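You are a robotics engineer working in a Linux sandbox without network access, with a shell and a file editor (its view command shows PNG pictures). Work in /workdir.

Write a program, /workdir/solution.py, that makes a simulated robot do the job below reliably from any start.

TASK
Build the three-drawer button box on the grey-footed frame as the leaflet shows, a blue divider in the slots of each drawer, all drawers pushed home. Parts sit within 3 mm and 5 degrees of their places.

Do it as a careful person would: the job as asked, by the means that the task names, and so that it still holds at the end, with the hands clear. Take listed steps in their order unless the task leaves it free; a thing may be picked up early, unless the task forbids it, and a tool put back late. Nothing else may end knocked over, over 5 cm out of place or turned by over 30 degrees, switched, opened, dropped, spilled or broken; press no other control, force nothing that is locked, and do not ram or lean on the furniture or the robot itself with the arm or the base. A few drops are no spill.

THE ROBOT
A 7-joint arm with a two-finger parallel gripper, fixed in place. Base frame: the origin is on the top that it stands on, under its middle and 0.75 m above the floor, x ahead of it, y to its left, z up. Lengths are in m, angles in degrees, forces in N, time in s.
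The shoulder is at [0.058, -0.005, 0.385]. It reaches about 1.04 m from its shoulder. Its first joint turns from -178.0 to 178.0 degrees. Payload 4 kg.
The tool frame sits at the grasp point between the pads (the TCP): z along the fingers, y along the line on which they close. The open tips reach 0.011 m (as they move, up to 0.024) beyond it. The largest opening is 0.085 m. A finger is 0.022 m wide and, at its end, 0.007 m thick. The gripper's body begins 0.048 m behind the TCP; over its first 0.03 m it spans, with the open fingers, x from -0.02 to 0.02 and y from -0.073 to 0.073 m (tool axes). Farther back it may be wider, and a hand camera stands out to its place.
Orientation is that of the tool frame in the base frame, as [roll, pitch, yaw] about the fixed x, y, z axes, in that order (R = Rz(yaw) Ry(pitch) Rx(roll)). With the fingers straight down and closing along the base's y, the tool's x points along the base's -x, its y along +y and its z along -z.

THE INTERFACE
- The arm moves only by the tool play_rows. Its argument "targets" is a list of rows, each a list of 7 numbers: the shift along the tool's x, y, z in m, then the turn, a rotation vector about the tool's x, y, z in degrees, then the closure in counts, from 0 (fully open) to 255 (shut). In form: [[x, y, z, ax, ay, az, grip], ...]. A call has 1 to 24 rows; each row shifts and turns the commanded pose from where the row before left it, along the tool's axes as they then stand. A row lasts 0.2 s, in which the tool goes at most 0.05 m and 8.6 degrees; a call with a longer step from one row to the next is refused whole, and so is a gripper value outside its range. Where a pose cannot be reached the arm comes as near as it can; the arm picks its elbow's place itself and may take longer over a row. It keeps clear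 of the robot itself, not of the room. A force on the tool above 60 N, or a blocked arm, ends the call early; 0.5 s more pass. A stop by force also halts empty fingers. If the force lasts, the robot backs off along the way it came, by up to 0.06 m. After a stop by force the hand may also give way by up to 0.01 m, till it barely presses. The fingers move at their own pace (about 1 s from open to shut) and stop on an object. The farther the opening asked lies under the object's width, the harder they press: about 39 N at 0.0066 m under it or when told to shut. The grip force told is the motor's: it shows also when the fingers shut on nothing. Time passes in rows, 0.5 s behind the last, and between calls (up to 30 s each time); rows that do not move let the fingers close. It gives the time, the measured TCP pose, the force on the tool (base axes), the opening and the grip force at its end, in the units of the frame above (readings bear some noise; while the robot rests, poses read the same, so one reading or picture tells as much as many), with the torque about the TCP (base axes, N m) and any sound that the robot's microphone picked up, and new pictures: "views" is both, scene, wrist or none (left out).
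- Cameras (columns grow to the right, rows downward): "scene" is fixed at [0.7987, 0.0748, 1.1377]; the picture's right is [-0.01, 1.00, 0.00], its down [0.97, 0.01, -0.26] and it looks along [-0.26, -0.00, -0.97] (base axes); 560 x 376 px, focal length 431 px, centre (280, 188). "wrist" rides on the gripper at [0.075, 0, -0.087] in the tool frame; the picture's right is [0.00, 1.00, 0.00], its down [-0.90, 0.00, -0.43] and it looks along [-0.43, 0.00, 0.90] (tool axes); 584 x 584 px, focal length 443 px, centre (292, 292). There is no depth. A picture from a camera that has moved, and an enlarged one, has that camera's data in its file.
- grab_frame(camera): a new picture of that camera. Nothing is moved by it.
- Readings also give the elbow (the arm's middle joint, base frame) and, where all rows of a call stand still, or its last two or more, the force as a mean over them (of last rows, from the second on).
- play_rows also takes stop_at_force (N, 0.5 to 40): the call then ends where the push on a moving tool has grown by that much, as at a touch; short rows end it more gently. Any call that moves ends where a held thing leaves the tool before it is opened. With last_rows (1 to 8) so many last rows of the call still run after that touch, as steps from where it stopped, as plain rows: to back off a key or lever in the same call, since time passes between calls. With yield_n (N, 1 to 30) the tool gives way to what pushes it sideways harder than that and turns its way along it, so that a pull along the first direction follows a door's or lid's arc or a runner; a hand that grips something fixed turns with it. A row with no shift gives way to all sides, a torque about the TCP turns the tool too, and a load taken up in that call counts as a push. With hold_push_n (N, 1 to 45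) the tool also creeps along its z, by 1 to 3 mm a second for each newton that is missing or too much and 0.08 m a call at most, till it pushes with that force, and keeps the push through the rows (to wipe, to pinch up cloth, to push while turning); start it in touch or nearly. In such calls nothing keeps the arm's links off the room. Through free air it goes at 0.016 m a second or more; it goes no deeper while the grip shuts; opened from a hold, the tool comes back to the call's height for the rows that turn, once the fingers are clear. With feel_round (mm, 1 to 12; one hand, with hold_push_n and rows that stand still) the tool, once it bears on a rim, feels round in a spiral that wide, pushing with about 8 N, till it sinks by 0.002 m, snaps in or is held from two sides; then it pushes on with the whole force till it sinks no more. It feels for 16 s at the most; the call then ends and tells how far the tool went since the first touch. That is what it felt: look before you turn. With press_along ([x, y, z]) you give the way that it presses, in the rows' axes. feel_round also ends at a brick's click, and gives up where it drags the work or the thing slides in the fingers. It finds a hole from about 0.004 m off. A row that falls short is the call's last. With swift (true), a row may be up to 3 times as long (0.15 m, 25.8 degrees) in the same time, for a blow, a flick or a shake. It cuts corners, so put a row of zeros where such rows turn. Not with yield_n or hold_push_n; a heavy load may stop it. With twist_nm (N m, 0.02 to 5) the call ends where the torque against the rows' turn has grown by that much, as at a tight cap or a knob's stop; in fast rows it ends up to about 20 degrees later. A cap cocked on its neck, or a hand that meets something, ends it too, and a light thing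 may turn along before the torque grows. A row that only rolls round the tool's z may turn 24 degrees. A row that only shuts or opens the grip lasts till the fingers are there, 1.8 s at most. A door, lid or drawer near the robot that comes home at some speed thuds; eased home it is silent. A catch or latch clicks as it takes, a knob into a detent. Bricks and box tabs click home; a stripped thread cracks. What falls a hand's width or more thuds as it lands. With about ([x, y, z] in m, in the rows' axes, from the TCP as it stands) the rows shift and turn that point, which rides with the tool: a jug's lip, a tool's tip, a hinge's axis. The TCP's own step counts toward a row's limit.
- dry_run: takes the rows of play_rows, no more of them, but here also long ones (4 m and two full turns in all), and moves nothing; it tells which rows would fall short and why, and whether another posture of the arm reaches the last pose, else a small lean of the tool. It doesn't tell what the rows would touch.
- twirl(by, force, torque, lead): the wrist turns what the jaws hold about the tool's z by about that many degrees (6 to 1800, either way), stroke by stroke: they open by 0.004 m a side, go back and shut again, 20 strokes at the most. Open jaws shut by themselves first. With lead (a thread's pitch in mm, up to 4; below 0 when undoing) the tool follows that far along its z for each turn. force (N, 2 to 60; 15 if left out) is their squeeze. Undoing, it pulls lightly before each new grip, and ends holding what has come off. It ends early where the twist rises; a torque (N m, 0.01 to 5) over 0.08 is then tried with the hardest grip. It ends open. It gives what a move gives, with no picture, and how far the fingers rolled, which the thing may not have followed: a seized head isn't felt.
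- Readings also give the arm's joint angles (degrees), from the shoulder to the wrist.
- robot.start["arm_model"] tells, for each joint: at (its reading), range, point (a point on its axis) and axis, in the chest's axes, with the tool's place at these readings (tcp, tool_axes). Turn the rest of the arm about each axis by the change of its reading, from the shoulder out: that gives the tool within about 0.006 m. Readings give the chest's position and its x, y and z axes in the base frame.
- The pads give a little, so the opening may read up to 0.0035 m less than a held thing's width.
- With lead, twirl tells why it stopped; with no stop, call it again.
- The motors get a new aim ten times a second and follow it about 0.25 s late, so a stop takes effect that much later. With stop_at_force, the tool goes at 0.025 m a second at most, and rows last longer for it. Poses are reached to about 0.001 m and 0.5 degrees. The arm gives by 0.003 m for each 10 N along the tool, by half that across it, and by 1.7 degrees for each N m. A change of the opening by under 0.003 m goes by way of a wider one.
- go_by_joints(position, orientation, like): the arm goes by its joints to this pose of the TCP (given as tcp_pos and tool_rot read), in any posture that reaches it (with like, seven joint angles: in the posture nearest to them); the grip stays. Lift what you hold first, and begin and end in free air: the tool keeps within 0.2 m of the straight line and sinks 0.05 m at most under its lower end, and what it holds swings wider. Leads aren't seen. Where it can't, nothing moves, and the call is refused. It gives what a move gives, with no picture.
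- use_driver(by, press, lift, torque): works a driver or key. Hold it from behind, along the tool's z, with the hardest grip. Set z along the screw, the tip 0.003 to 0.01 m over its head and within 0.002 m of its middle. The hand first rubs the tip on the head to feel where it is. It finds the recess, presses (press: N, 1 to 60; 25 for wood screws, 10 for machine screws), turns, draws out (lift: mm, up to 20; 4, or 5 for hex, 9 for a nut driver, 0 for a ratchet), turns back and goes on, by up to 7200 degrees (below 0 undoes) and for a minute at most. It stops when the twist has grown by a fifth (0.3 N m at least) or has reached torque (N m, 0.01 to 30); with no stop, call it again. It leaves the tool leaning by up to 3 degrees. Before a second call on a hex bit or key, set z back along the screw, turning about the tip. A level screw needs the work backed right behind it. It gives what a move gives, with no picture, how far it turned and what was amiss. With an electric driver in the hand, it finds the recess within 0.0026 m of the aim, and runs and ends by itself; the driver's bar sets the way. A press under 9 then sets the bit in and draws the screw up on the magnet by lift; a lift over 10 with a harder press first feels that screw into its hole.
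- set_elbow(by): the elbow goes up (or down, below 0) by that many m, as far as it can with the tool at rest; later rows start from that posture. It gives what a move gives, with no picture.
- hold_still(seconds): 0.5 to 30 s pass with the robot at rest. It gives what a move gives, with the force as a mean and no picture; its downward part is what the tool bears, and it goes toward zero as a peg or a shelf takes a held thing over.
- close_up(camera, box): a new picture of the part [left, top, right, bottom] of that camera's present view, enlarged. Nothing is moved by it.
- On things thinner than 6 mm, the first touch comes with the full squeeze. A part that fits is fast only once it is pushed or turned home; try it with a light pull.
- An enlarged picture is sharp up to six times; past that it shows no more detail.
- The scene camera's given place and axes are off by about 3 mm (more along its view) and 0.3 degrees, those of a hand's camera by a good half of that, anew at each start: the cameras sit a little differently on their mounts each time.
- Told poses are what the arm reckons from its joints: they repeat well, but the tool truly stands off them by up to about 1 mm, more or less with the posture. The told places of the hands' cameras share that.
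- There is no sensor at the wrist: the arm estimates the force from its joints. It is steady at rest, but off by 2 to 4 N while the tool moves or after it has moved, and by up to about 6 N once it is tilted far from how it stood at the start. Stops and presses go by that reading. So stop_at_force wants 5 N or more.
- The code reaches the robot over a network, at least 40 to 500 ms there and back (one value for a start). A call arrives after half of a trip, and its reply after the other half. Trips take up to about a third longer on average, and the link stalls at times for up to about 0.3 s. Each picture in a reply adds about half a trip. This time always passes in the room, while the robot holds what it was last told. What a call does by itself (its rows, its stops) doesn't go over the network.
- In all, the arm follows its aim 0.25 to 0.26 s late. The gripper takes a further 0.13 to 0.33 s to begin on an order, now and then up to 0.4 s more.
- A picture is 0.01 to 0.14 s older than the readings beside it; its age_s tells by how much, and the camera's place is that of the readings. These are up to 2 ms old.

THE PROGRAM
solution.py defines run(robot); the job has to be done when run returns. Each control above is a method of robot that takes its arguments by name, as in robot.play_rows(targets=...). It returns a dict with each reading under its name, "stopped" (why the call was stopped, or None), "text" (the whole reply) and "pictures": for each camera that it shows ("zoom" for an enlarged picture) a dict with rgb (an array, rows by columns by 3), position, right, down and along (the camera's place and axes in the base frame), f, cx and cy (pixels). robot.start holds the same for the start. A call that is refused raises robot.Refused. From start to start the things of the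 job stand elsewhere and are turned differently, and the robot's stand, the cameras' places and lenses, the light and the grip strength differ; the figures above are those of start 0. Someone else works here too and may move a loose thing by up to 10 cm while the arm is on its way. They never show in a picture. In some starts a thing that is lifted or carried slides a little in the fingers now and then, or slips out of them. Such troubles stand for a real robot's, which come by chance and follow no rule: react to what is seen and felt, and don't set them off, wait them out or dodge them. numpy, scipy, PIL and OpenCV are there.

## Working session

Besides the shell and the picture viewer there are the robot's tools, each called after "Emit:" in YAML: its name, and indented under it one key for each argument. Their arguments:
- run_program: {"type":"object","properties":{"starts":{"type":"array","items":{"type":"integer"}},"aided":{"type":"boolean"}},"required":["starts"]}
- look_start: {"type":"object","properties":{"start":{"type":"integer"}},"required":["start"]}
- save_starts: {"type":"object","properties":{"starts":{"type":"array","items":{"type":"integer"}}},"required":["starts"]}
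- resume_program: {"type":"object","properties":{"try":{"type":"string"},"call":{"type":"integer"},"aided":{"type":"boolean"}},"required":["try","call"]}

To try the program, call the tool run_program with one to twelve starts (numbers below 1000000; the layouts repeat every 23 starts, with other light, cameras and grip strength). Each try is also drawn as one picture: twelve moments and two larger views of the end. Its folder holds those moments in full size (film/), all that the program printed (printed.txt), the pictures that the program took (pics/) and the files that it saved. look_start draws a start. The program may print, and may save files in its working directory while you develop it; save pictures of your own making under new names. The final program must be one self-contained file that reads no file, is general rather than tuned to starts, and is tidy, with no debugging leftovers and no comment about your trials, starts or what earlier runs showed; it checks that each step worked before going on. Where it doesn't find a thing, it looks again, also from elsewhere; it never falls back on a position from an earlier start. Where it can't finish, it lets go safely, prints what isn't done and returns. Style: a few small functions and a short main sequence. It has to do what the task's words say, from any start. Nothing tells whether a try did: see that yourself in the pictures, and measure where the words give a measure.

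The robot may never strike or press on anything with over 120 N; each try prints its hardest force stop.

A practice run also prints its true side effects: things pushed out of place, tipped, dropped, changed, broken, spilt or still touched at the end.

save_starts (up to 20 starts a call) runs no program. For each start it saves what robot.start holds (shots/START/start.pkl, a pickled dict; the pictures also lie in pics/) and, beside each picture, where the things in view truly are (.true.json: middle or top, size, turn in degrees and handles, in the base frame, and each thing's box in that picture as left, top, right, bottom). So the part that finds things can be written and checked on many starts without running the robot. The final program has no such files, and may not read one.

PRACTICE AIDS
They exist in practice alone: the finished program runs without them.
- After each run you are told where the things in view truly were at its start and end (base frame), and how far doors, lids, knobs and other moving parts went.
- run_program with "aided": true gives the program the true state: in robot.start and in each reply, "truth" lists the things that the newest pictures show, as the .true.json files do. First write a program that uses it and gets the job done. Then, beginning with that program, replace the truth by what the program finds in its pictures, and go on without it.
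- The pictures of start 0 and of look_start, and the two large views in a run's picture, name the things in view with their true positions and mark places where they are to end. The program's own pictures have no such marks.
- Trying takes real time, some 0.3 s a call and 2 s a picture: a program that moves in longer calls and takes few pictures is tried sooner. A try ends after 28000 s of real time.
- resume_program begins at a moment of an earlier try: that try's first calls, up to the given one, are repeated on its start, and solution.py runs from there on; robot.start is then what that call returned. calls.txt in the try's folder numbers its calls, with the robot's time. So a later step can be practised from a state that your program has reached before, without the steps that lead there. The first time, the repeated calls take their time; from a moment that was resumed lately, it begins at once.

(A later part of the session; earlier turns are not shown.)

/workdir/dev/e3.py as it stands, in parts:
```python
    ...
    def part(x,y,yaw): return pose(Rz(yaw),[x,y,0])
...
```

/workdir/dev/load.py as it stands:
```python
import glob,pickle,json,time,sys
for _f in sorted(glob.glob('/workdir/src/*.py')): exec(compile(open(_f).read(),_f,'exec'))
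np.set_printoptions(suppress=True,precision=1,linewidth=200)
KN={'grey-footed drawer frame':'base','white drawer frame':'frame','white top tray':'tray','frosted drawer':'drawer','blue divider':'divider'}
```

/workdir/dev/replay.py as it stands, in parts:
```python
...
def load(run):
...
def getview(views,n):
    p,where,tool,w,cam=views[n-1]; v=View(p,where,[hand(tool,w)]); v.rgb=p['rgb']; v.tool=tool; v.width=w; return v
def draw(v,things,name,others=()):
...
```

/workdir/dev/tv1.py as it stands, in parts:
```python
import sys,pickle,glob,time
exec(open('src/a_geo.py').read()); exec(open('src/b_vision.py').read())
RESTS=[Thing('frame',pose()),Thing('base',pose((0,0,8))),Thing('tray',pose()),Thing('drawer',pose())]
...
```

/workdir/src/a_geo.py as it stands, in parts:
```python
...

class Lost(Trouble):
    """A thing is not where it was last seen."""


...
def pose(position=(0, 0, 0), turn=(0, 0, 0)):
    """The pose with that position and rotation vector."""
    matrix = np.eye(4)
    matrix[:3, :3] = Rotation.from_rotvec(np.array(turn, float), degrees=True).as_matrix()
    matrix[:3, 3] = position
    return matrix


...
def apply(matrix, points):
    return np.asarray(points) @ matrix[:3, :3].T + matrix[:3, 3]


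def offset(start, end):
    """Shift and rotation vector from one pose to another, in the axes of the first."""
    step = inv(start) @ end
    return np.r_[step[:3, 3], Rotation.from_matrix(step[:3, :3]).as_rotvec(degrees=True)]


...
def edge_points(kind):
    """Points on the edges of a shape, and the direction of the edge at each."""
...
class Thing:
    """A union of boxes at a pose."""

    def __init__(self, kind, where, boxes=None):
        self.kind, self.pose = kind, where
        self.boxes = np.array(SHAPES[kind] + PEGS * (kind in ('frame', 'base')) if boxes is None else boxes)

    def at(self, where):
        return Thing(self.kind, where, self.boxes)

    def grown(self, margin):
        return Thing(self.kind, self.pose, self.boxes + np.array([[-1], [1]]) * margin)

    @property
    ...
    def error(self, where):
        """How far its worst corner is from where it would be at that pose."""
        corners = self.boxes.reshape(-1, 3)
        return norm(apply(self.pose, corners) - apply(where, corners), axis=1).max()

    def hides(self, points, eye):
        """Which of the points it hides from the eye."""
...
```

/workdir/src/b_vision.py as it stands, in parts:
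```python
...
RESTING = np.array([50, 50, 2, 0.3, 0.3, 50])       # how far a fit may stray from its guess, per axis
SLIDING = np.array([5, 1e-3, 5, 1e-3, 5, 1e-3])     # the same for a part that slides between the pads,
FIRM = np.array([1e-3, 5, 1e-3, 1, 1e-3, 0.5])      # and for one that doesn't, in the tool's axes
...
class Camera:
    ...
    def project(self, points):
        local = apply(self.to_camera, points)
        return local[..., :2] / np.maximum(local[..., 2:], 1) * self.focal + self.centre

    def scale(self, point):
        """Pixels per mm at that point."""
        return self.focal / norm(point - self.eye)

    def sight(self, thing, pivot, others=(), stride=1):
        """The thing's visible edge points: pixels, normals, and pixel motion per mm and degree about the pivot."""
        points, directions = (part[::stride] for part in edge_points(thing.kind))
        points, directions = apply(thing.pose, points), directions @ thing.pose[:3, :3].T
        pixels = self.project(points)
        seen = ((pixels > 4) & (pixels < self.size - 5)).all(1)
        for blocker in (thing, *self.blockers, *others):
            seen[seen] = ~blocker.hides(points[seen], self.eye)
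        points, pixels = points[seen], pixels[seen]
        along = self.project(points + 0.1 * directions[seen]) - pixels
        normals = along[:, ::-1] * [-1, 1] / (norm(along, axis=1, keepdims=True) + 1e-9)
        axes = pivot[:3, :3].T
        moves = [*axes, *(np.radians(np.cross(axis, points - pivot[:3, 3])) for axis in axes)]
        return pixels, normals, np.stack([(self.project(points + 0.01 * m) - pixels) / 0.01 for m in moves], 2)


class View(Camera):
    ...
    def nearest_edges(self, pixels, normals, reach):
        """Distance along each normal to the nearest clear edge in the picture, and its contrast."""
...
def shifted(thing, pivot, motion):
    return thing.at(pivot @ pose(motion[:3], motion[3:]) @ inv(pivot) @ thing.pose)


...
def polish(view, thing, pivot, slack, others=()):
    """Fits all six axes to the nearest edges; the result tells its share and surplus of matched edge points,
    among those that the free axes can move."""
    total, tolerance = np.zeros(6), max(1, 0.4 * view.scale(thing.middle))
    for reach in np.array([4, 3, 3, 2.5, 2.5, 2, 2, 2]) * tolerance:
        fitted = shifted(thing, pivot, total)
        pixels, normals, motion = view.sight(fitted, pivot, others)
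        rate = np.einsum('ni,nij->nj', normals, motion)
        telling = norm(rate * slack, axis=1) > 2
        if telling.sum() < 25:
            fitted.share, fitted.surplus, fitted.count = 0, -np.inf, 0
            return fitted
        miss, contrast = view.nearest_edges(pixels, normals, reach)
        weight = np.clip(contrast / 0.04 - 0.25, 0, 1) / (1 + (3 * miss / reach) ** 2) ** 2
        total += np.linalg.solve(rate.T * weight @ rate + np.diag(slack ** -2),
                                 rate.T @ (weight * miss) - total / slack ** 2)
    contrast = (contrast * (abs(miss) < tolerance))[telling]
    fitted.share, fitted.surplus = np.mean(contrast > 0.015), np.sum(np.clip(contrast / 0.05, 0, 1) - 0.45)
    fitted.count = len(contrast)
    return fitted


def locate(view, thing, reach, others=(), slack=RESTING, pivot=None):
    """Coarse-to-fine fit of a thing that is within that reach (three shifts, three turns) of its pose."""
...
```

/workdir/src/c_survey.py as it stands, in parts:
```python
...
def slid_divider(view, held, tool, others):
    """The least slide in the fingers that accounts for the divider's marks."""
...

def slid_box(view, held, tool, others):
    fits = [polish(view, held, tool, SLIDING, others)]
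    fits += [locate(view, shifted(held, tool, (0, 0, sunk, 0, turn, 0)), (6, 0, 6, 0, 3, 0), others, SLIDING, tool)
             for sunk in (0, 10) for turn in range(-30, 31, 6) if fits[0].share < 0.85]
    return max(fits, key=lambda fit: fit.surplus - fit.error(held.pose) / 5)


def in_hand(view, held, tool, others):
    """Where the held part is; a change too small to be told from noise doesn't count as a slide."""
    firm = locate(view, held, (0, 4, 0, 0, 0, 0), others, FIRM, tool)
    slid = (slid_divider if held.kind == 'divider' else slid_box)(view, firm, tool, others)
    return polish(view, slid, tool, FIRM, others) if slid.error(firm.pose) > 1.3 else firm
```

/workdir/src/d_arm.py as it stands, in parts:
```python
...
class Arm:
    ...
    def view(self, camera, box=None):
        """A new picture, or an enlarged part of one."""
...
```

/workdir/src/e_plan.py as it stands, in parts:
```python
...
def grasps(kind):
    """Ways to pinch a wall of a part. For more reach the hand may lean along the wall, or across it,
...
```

View /tmp/m102.png

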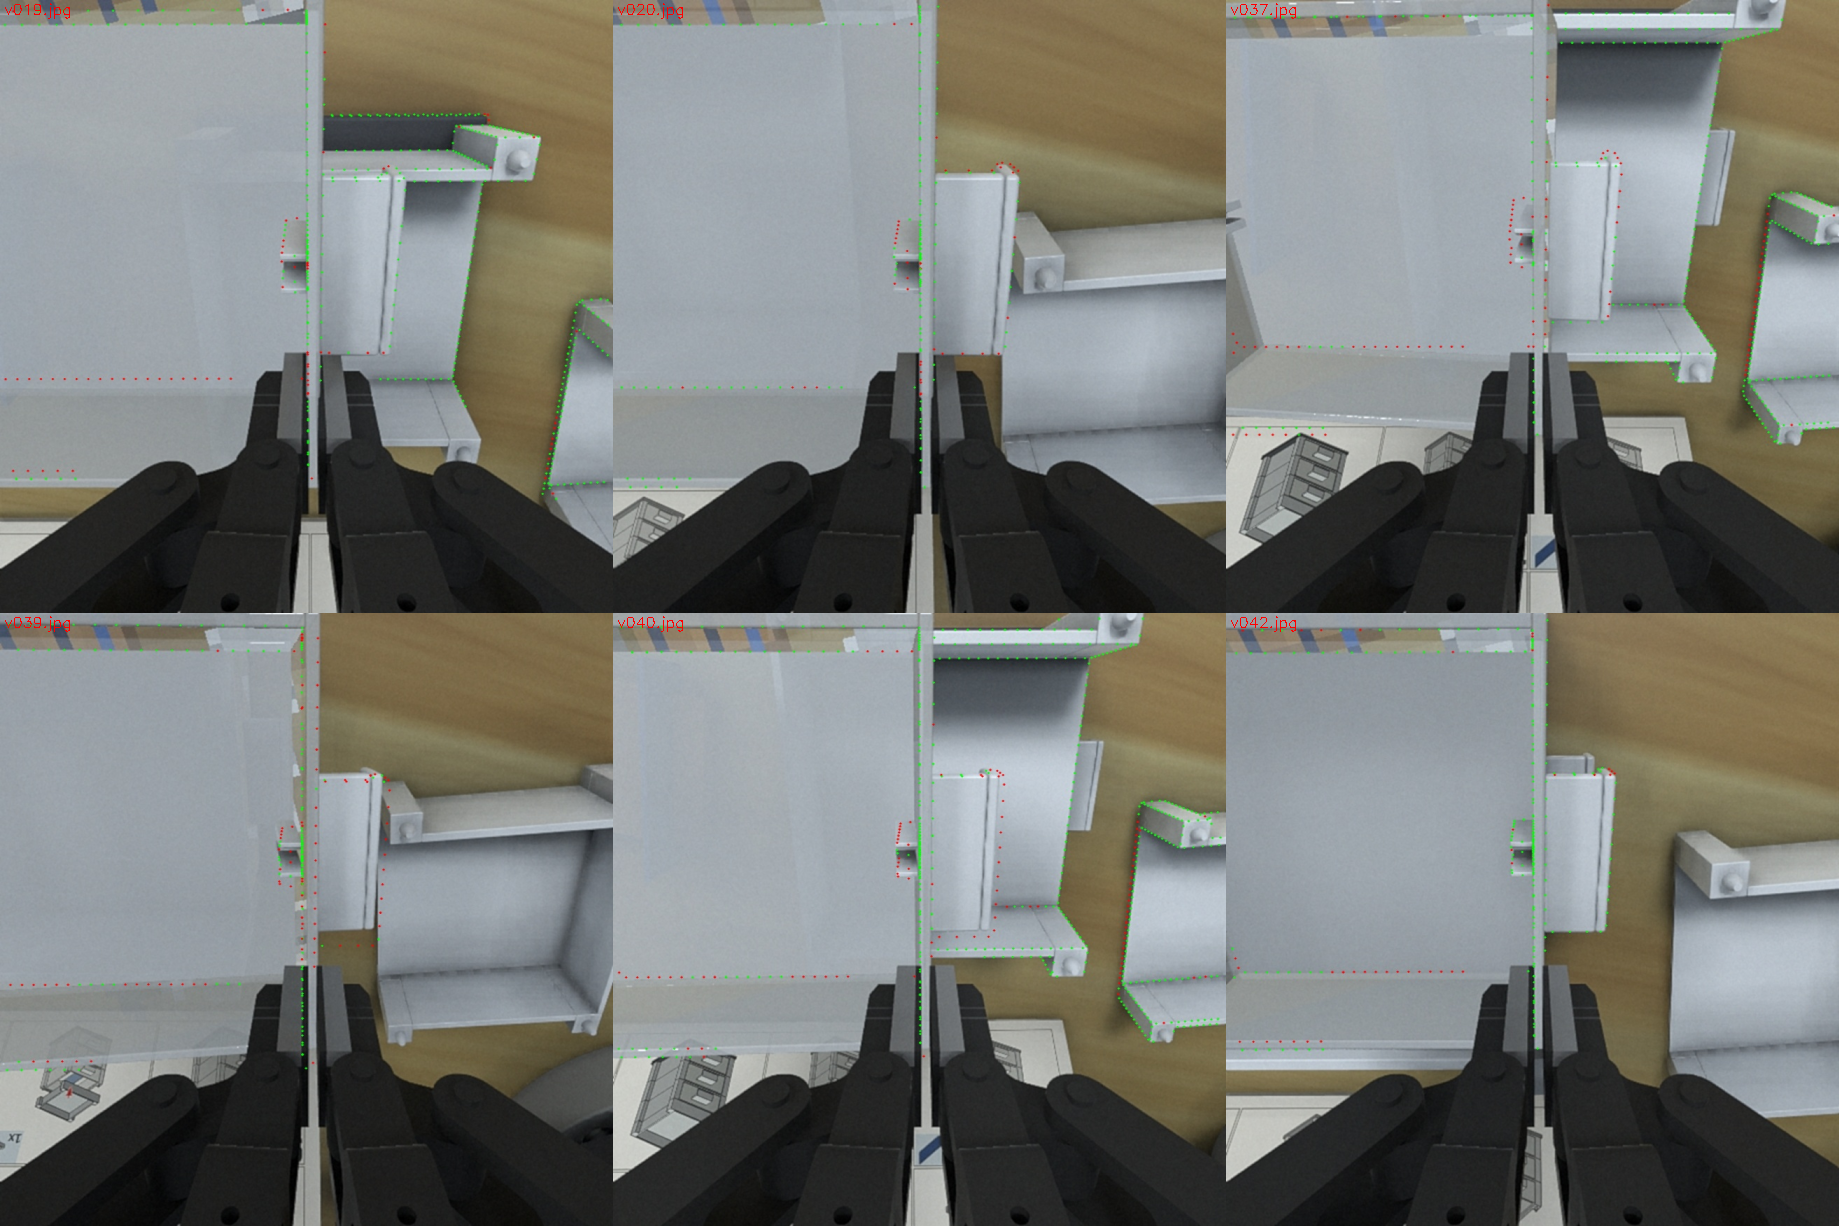

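View /tmp/m103.png

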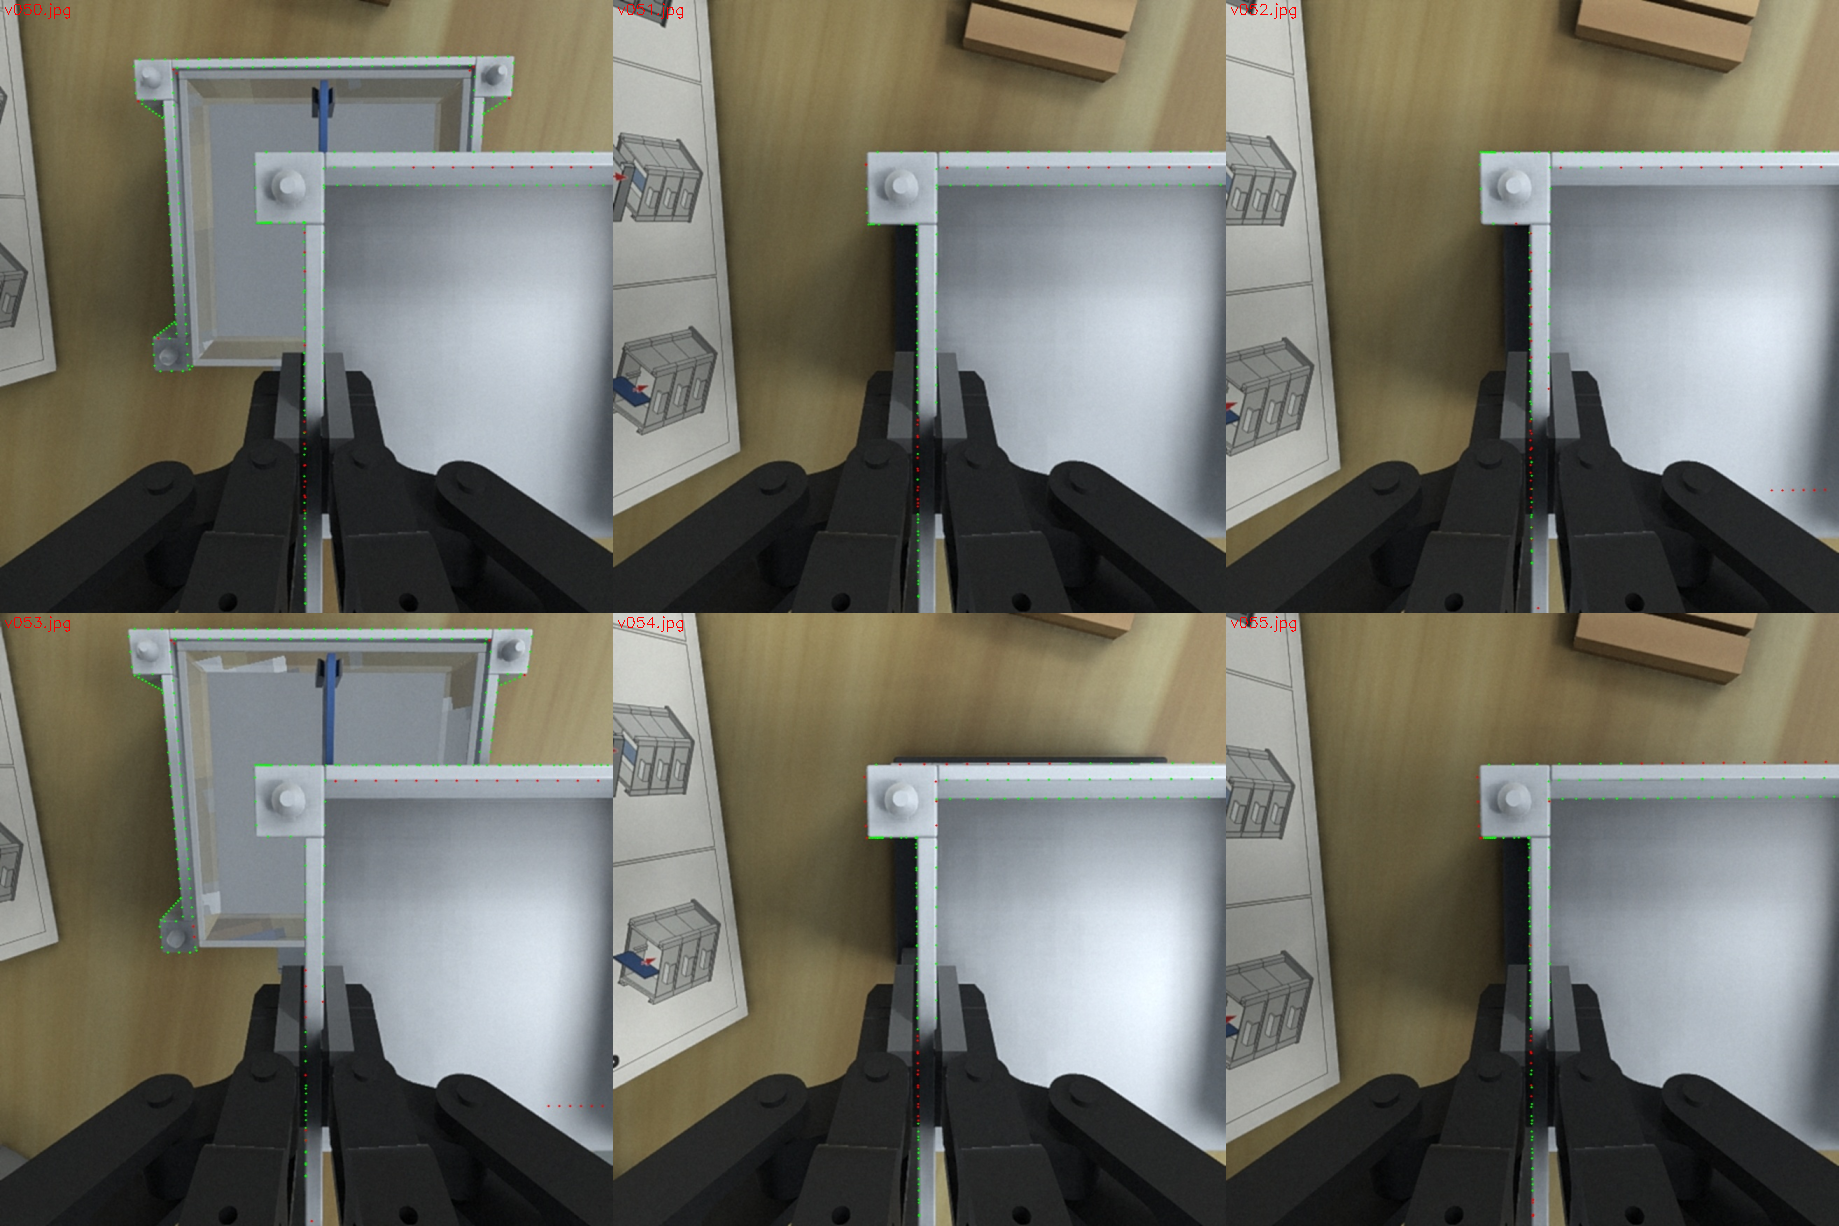

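```bash
cd /workdir && cp -r src /tmp/src_v14 && python3 - <<'E'
import re
def sub(path, old, new, count=1):
    s=open(path).read(); assert old in s, (path, old); open(path,'w').write(s.replace(old,new,count))
A,B,C,D,E_,F=['src/'+n for n in ('a_geo.py','b_vision.py','c_survey.py','d_arm.py','e_plan.py','f_job.py')]
sub(A,'''class Lost(Trouble):
    """A thing is not where it was last seen."""
''','''class Slid(Trouble):
    """The part has moved too far in the fingers to be put in its place."""
''')
sub(A,'''    """A union of boxes at a pose."""

    def __init__(self, kind, where, boxes=None):
        self.kind, self.pose = kind, where
''','''    """A union of boxes at a pose; it may bring edge points of its own."""

    def __init__(self, kind, where, boxes=None, edges=None):
        self.kind, self.pose, self.edges = kind, where, edges
''')
sub(A,"return Thing(self.kind, where, self.boxes)","return Thing(self.kind, where, self.boxes, self.edges)")
sub(B,'''SLIDING = np.array([5, 1e-3, 5, 1e-3, 5, 1e-3])     # the same''','''SLIDING = np.array([1, 1e-3, 1, 1e-3, 0.5, 1e-3])   # the same''')
sub(B,'''    def sight(self, thing, pivot, others=(), stride=1):
        """The thing's visible edge points: pixels, normals, and pixel motion per mm and degree about the pivot."""
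        points, directions = (part[::stride] for part in edge_points(thing.kind))
        points, directions = apply(thing.pose, points), directions @ thing.pose[:3, :3].T
        pixels = self.project(points)
        seen = ((pixels > 4) & (pixels < self.size - 5)).all(1)
        for blocker in (thing, *self.blockers, *others):
            seen[seen] = ~blocker.hides(points[seen], self.eye)
        points, pixels = points[seen], pixels[seen]
        along = self.project(points + 0.1 * directions[seen]) - pixels
''','''    def visible(self, thing, others=(), stride=1):
        """The thing's edge points that are in plain view, and their directions."""
        points, directions = (part[::stride] for part in thing.edges or edge_points(thing.kind))
        points, directions = apply(thing.pose, points), directions @ thing.pose[:3, :3].T
        pixels = self.project(points)
        seen = ((pixels > 4) & (pixels < self.size - 5)).all(1)
        for blocker in others if thing.edges else (thing, *self.blockers, *others):
            seen[seen] = ~blocker.hides(points[seen], self.eye)
        return points[seen], directions[seen]

    def sight(self, thing, pivot, others=(), stride=1):
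        """The visible edge points as pixels, normals, and pixel motion per mm and degree about the pivot."""
        points, directions = self.visible(thing, others, stride)
        pixels = self.project(points)
        along = self.project(points + 0.1 * directions) - pixels
''')
sub(B,'''        telling = norm(rate * slack, axis=1) > 2
        if telling.sum() < 25:''','''        telling = norm(rate * slack, axis=1) > 0.1 * slack.max() * view.scale(thing.middle)
        if telling.sum() < 20:''')
sub(C,'''def slid_box(view, held, tool, others):
    fits = [polish(view, held, tool, SLIDING, others)]
    fits += [locate(view, shifted(held, tool, (0, 0, sunk, 0, turn, 0)), (6, 0, 6, 0, 3, 0), others, SLIDING, tool)
             for sunk in (0, 10) for turn in range(-30, 31, 6) if fits[0].share < 0.85]
    return max(fits, key=lambda fit: fit.surplus - fit.error(held.pose) / 5)


def in_hand(view, held, tool, others):
    """Where the held part is; a change too small to be told from noise doesn't count as a slide."""
    firm = locate(view, held, (0, 4, 0, 0, 0, 0), others, FIRM, tool)
    slid = (slid_divider if held.kind == 'divider' else slid_box)(view, firm, tool, others)
    return polish(view, slid, tool, FIRM, others) if slid.error(firm.pose) > 1.3 else firm
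''','''def slid_box(view, held, tool):
    """The small slide in the fingers that best accounts for a box part's traced edges."""
    fits = [polish(view, held, tool, SLIDING)]
    fits += [locate(view, shifted(held, tool, (0, 0, sunk, 0, turn, 0)), (2, 0, 2, 0, 1, 0), (), SLIDING, tool)
             for sunk in (0, 3, 6) for turn in (-2, 0, 2) if fits[0].share < 0.85]
    return max(fits, key=lambda fit: fit.surplus - fit.error(held.pose) / 3)


def traced(view, thing):
    """The thing with only the edges that the view shows clearly, each moved to just where it shows."""
    points, directions = view.visible(thing)
    pixels, normals, _ = view.sight(thing, pose())
    miss, contrast = view.nearest_edges(pixels, normals, 2.5)
    points, clear = apply(view.to_camera, points), (contrast > 0.025) & (abs(miss) < 2)
    points[:, :2] += miss[:, None] * normals * points[:, 2:] / view.focal
    edges = apply(inv(view.to_camera @ thing.pose), points[clear]), directions[clear] @ thing.pose[:3, :3]
    return Thing(thing.kind, thing.pose, thing.boxes, edges)


def in_hand(view, held, tool, others):
    """Where the held part is; a change too small to be told from noise doesn't count as a slide."""
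    firm = polish(view, held, tool, FIRM, others)
    if held.kind == 'divider':
        slid = slid_divider(view, firm, tool, others)
        return polish(view, slid, tool, FIRM, others) if slid.error(firm.pose) > 1.3 else firm
    slid = slid_box(view, firm, tool)
    slid.pose = slid.pose if slid.error(firm.pose) > 0.5 else firm.pose
    return slid
''')
E
cat > /tmp/t_trace.py <<'E'
exec(open('/workdir/dev/replay.py').read())
start,log,views=load('014_start0')
def grip_of(kind,at,lean):
    c=[g for g in grasps(kind) if norm(g.closed[:3,3]-at)<0.6 and norm(offset(g.opened,g.closed))<1e-6 and abs(np.degrees(np.arcsin(g.closed[2,0]))-lean)<1]
    return c
def test(kind,at,lean,ref,others):
    v=getview(views,ref)
    fits=[(locate(v,Thing(kind,v.tool@inv(g.closed)),(2,4,2,0,0,0),(),np.array([2,5,2,1,.1,.5]),v.tool),g) for g in grip_of(kind,np.array(at),lean)]
    fit,g=max(fits,key=lambda p:p[0].surplus)
    tr=traced(v,fit); grip=inv(v.tool)@fit.pose
    print(kind,'ref',ref,'share',round(fit.share,2),'traced',len(tr.edges[0]), offset(inv(g.closed),grip))
    for n in others:
        w=getview(views,n); t0=time.time()
        h=tr.at(w.tool@grip); f=in_hand(w,h,w.tool,[]); d=offset(w.tool,f.pose@inv(h.pose)@w.tool)
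        print('   ',n,'share %.2f n %d'%(f.share,f.count),d[:3],np.round(d[3:],2).tolist(),'err %.1f'%f.error(h.pose),'%.1fs'%(time.time()-t0))
        draw(w,[f],f'/tmp/tr{n}.png')
test('drawer',(-37,-56.5,44),0,19,[19,20,21,37,38,39,40,41,42])
test('drawer',(-37,-56.5,44),0,21,[19,20,21,37,38,39,40,41,42])
test('drawer',(37,-56.5,44),0,58,[58,59,60,61,62,63])
test('frame',(-58,0,40),0,32,[32,33,34])
test('frame',(-58,-3.6,42),15,50,[50,51,52,53,54,55])
E
python3 /tmp/t_trace.py
```

```text
drawer ref 19 share 0.89 traced 170 [-1.1 -1.7 -0.5 -0.1  0.   0.2]
    19 share 1.00 n 54 [0. 0. 0.] [-0.02, 0.0, -0.0] err 0.0 0.0s
    20 share 0.96 n 54 [-0. -0.  0.] [-0.06, -0.0, 0.02] err 0.1 0.0s
    21 share 0.96 n 54 [-0.  0. -0.] [0.03, -0.0, 0.0] err 0.1 0.0s
    37 share 0.54 n 54 [0.8 0.  2.7] [-0.07, 1.5, -0.18] err 3.8 0.1s
    38 share 0.59 n 54 [1.9 0.2 1.9] [0.05, 0.17, -0.24] err 2.9 0.1s
    39 share 0.58 n 53 [ 2.4 -0.   0.1] [0.08, 0.02, -0.11] err 2.5 0.1s
    40 share 0.62 n 53 [ 1.5 -0.1  2. ] [0.02, 1.08, -0.09] err 3.3 0.1s
    41 share 0.59 n 54 [ 1.1 -0.1  8.1] [0.02, 2.28, -0.07] err 9.3 0.1s
    42 share 0.62 n 53 [ 1.8  0.  -0.2] [0.04, 0.2, 0.01] err 2.0 0.1s
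drawer ref 21 share 0.94 traced 201 [-1.2 -1.6  0.2  0.1  0.   0.1]
    19 share 0.94 n 85 [-0.1 -0.   0.5] [-0.06, 0.22, -0.0] err 0.7 0.0s
    20 share 0.87 n 85 [-0. -0.  0.] [-0.06, -0.0, 0.01] err 0.1 0.0s
    21 share 1.00 n 85 [ 0. -0.  0.] [-0.01, 0.0, 0.0] err 0.0 0.0s
    37 share 0.36 n 85 [1.6 0.1 3.3] [-0.08, 0.82, -0.23] err 4.2 0.1s
    38 share 0.56 n 85 [2.  0.2 0.6] [0.01, -0.1, -0.27] err 2.2 0.1s
    39 share 0.47 n 85 [-1.4 -0.  -0.5] [0.08, -1.51, -0.11] err 3.2 0.1s
    40 share 0.53 n 85 [ 2.1 -0.1  5.7] [-0.03, 0.85, -0.06] err 6.6 0.1s
    41 share 0.55 n 85 [ 2.2 -0.1  7.5] [0.06, 0.95, -0.06] err 8.4 0.1s
    42 share 0.60 n 85 [0.9 0.1 9.5] [0.07, 2.5, -0.02] err 10.7 0.1s
drawer ref 58 share 0.94 traced 192 [-0.2  1.6  0.2 -0.  -0.   0.1]
    58 share 1.00 n 85 [ 0. -0. -0.] [-0.01, 0.0, -0.0] err 0.0 0.0s
    59 share 1.00 n 85 [-0. -0. -0.] [0.0, -0.0, -0.02] err 0.0 0.0s
    60 share 0.99 n 85 [-0. -0. -0.] [-0.1, -0.0, 0.01] err 0.2 0.0s
    61 share 0.99 n 85 [ 0. -0. -0.] [-0.01, 0.0, -0.0] err 0.0 0.0s
    62 share 1.00 n 85 [-0. -0. -0.] [-0.0, -0.0, -0.01] err 0.0 0.0s
    63 share 1.00 n 85 [-0. -0. -0.] [-0.04, -0.0, -0.01] err 0.1 0.0s
frame ref 32 share 0.93 traced 103 [ 2.   0.3 -0.2 -0.1 -0.5  0. ]
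    32 share 1.00 n 68 [-0.  0. -0.] [0.01, -0.0, -0.0] err 0.0 0.0s
    33 share 0.96 n 68 [-0. -0. -0.] [0.08, -0.0, -0.01] err 0.2 0.0s
    34 share 0.87 n 68 [ 0.1 -0.1 -0.5] [0.17, 0.08, 0.05] err 0.7 0.0s
frame ref 50 share 0.86 traced 109 [ 2.  -0.3 -1.1 -0.  -0.5 -0. ]
    50 share 1.00 n 72 [-0. -0. -0.] [0.06, -0.0, 0.01] err 0.1 0.0s
    51 share 0.89 n 72 [ 0.1 -0.  -0.6] [0.29, -0.02, 0.03] err 0.7 0.0s
    52 share 0.88 n 72 [ 0.1 -0.  -0.8] [0.4, -0.02, 0.04] err 1.0 0.0s
    53 share 1.00 n 72 [-0. -0. -0.] [0.06, -0.0, 0.01] err 0.1 0.0s
    54 share 0.86 n 72 [ 0.3 -0.  -2.5] [0.18, 0.15, 0.03] err 2.7 0.1s
    55 share 0.92 n 72 [ 0.2  0.  -0.8] [0.08, -0.09, -0.12] err 0.9 0.0s
```

```bash
cd /workdir && cat > /tmp/t_edge.py <<'E'
exec(open('/workdir/dev/replay.py').read())
start,log,views=load('014_start0')
for cols in ((250,275),(330,380),(440,490),(540,575)):
  print(cols)
  for n in (50,51,52,53,54,55):
    rgb=views[n-1][0]['rgb'].astype(float); p=rgb[138:152,cols[0]:cols[1]].mean((1,2))
    out=[]
    for f in (lambda x:np.log(x+12),lambda x:x,lambda x:x**2.2):
        g=np.abs(np.diff(cv2.GaussianBlur(f(p)[:,None],(1,0),0.7,sigmaY=0.7)[:,0])); k=np.argmax(np.diff(p)); k=np.clip(k-1+np.argmax(g[k-1:k+2]),1,len(g)-2)
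        out.append(round(138.5+k+0.5*(g[k-1]-g[k+1])/(g[k-1]-2*g[k]+g[k+1]),2))
    print('  ',n,out,p.round().astype(int))
E
python3 /tmp/t_edge.py
```

```text
(250, 275)
   50 [np.float64(144.53), np.float64(144.56), np.float64(144.6)] [132 131 131 132 132 129 137 172 184 183 183 181 181 181]
   51 [np.float64(144.35), np.float64(144.43), np.float64(144.51)] [ 94  94  93  92  91  87 113 181 194 191 190 188 188 188]
   52 [np.float64(144.33), np.float64(144.41), np.float64(144.5)] [ 99  98  97  96  95  91 120 191 204 202 201 199 199 199]
   53 [np.float64(144.62), np.float64(144.66), np.float64(144.73)] [137 136 137 137 137 135 141 172 187 191 190 188 188 187]
   54 [np.float64(143.9), np.float64(144.25), np.float64(144.44)] [ 72  71  71  68  79 103 136 192 208 209 209 207 207 205]
   55 [np.float64(144.32), np.float64(144.41), np.float64(144.49)] [ 87  88  87  86  85  80 106 171 182 179 178 177 177 177]
(330, 380)
   50 [np.float64(144.5), np.float64(144.54), np.float64(144.6)] [135 135 135 135 134 133 144 177 191 191 190 190 190 190]
   51 [np.float64(144.18), np.float64(144.34), np.float64(144.48)] [ 90  90  90  89  87  87 123 185 201 200 199 198 198 198]
   52 [np.float64(144.17), np.float64(144.33), np.float64(144.47)] [ 94  94  93  92  90  90 129 196 212 210 209 209 209 209]
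   53 [np.float64(144.61), np.float64(144.67), np.float64(144.75)] [140 140 141 140 140 139 148 178 196 199 198 198 198 198]
   54 [np.float64(141.9), np.float64(142.19), np.float64(142.43)] [ 45  47  47  41  90 157 146 195 217 218 217 217 218 218]
   55 [np.float64(144.03), np.float64(144.24), np.float64(144.4)] [ 83  83  82  81  79  82 122 179 190 187 187 187 186 186]
(440, 490)
   50 [np.float64(144.35), np.float64(144.43), np.float64(144.52)] [128 128 128 128 127 128 148 186 201 199 197 197 197 197]
   51 [np.float64(144.31), np.float64(144.39), np.float64(144.48)] [131 131 132 132 130 132 154 194 208 206 205 205 205 205]
   52 [np.float64(144.26), np.float64(144.36), np.float64(144.47)] [136 135 135 134 133 135 161 205 221 218 216 216 217 216]
   53 [np.float64(144.39), np.float64(144.47), np.float64(144.57)] [133 133 133 132 132 132 151 188 205 204 203 203 202 202]
   54 [np.float64(142.36), np.float64(142.66), np.float64(142.26)] [ 49  53  52  47  76 136 161 208 227 225 224 224 224 224]
   55 [np.float64(143.75), np.float64(143.85), np.float64(144.03)] [121 121 121 122 120 126 161 189 195 193 192 192 193 192]
(540, 575)
   50 [np.float64(144.37), np.float64(144.45), np.float64(144.54)] [138 138 138 138 138 140 160 195 216 206 203 203 204 203]
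   51 [np.float64(144.08), np.float64(144.24), np.float64(144.39)] [128 128 128 128 127 132 165 205 224 213 210 210 210 210]
   52 [np.float64(144.03), np.float64(144.21), np.float64(144.36)] [134 134 134 134 133 138 175 217 236 224 222 222 222 222]
   53 [np.float64(144.46), np.float64(144.53), np.float64(144.61)] [147 148 148 148 148 149 165 198 220 210 207 208 208 207]
   54 [np.float64(142.94), np.float64(143.31), np.float64(144.02)] [143 143 142 141 145 174 198 218 240 231 228 229 229 229]
   55 [np.float64(143.59), np.float64(143.66), np.float64(143.77)] [119 119 119 118 116 127 175 203 199 197 198 199 198 197]
```

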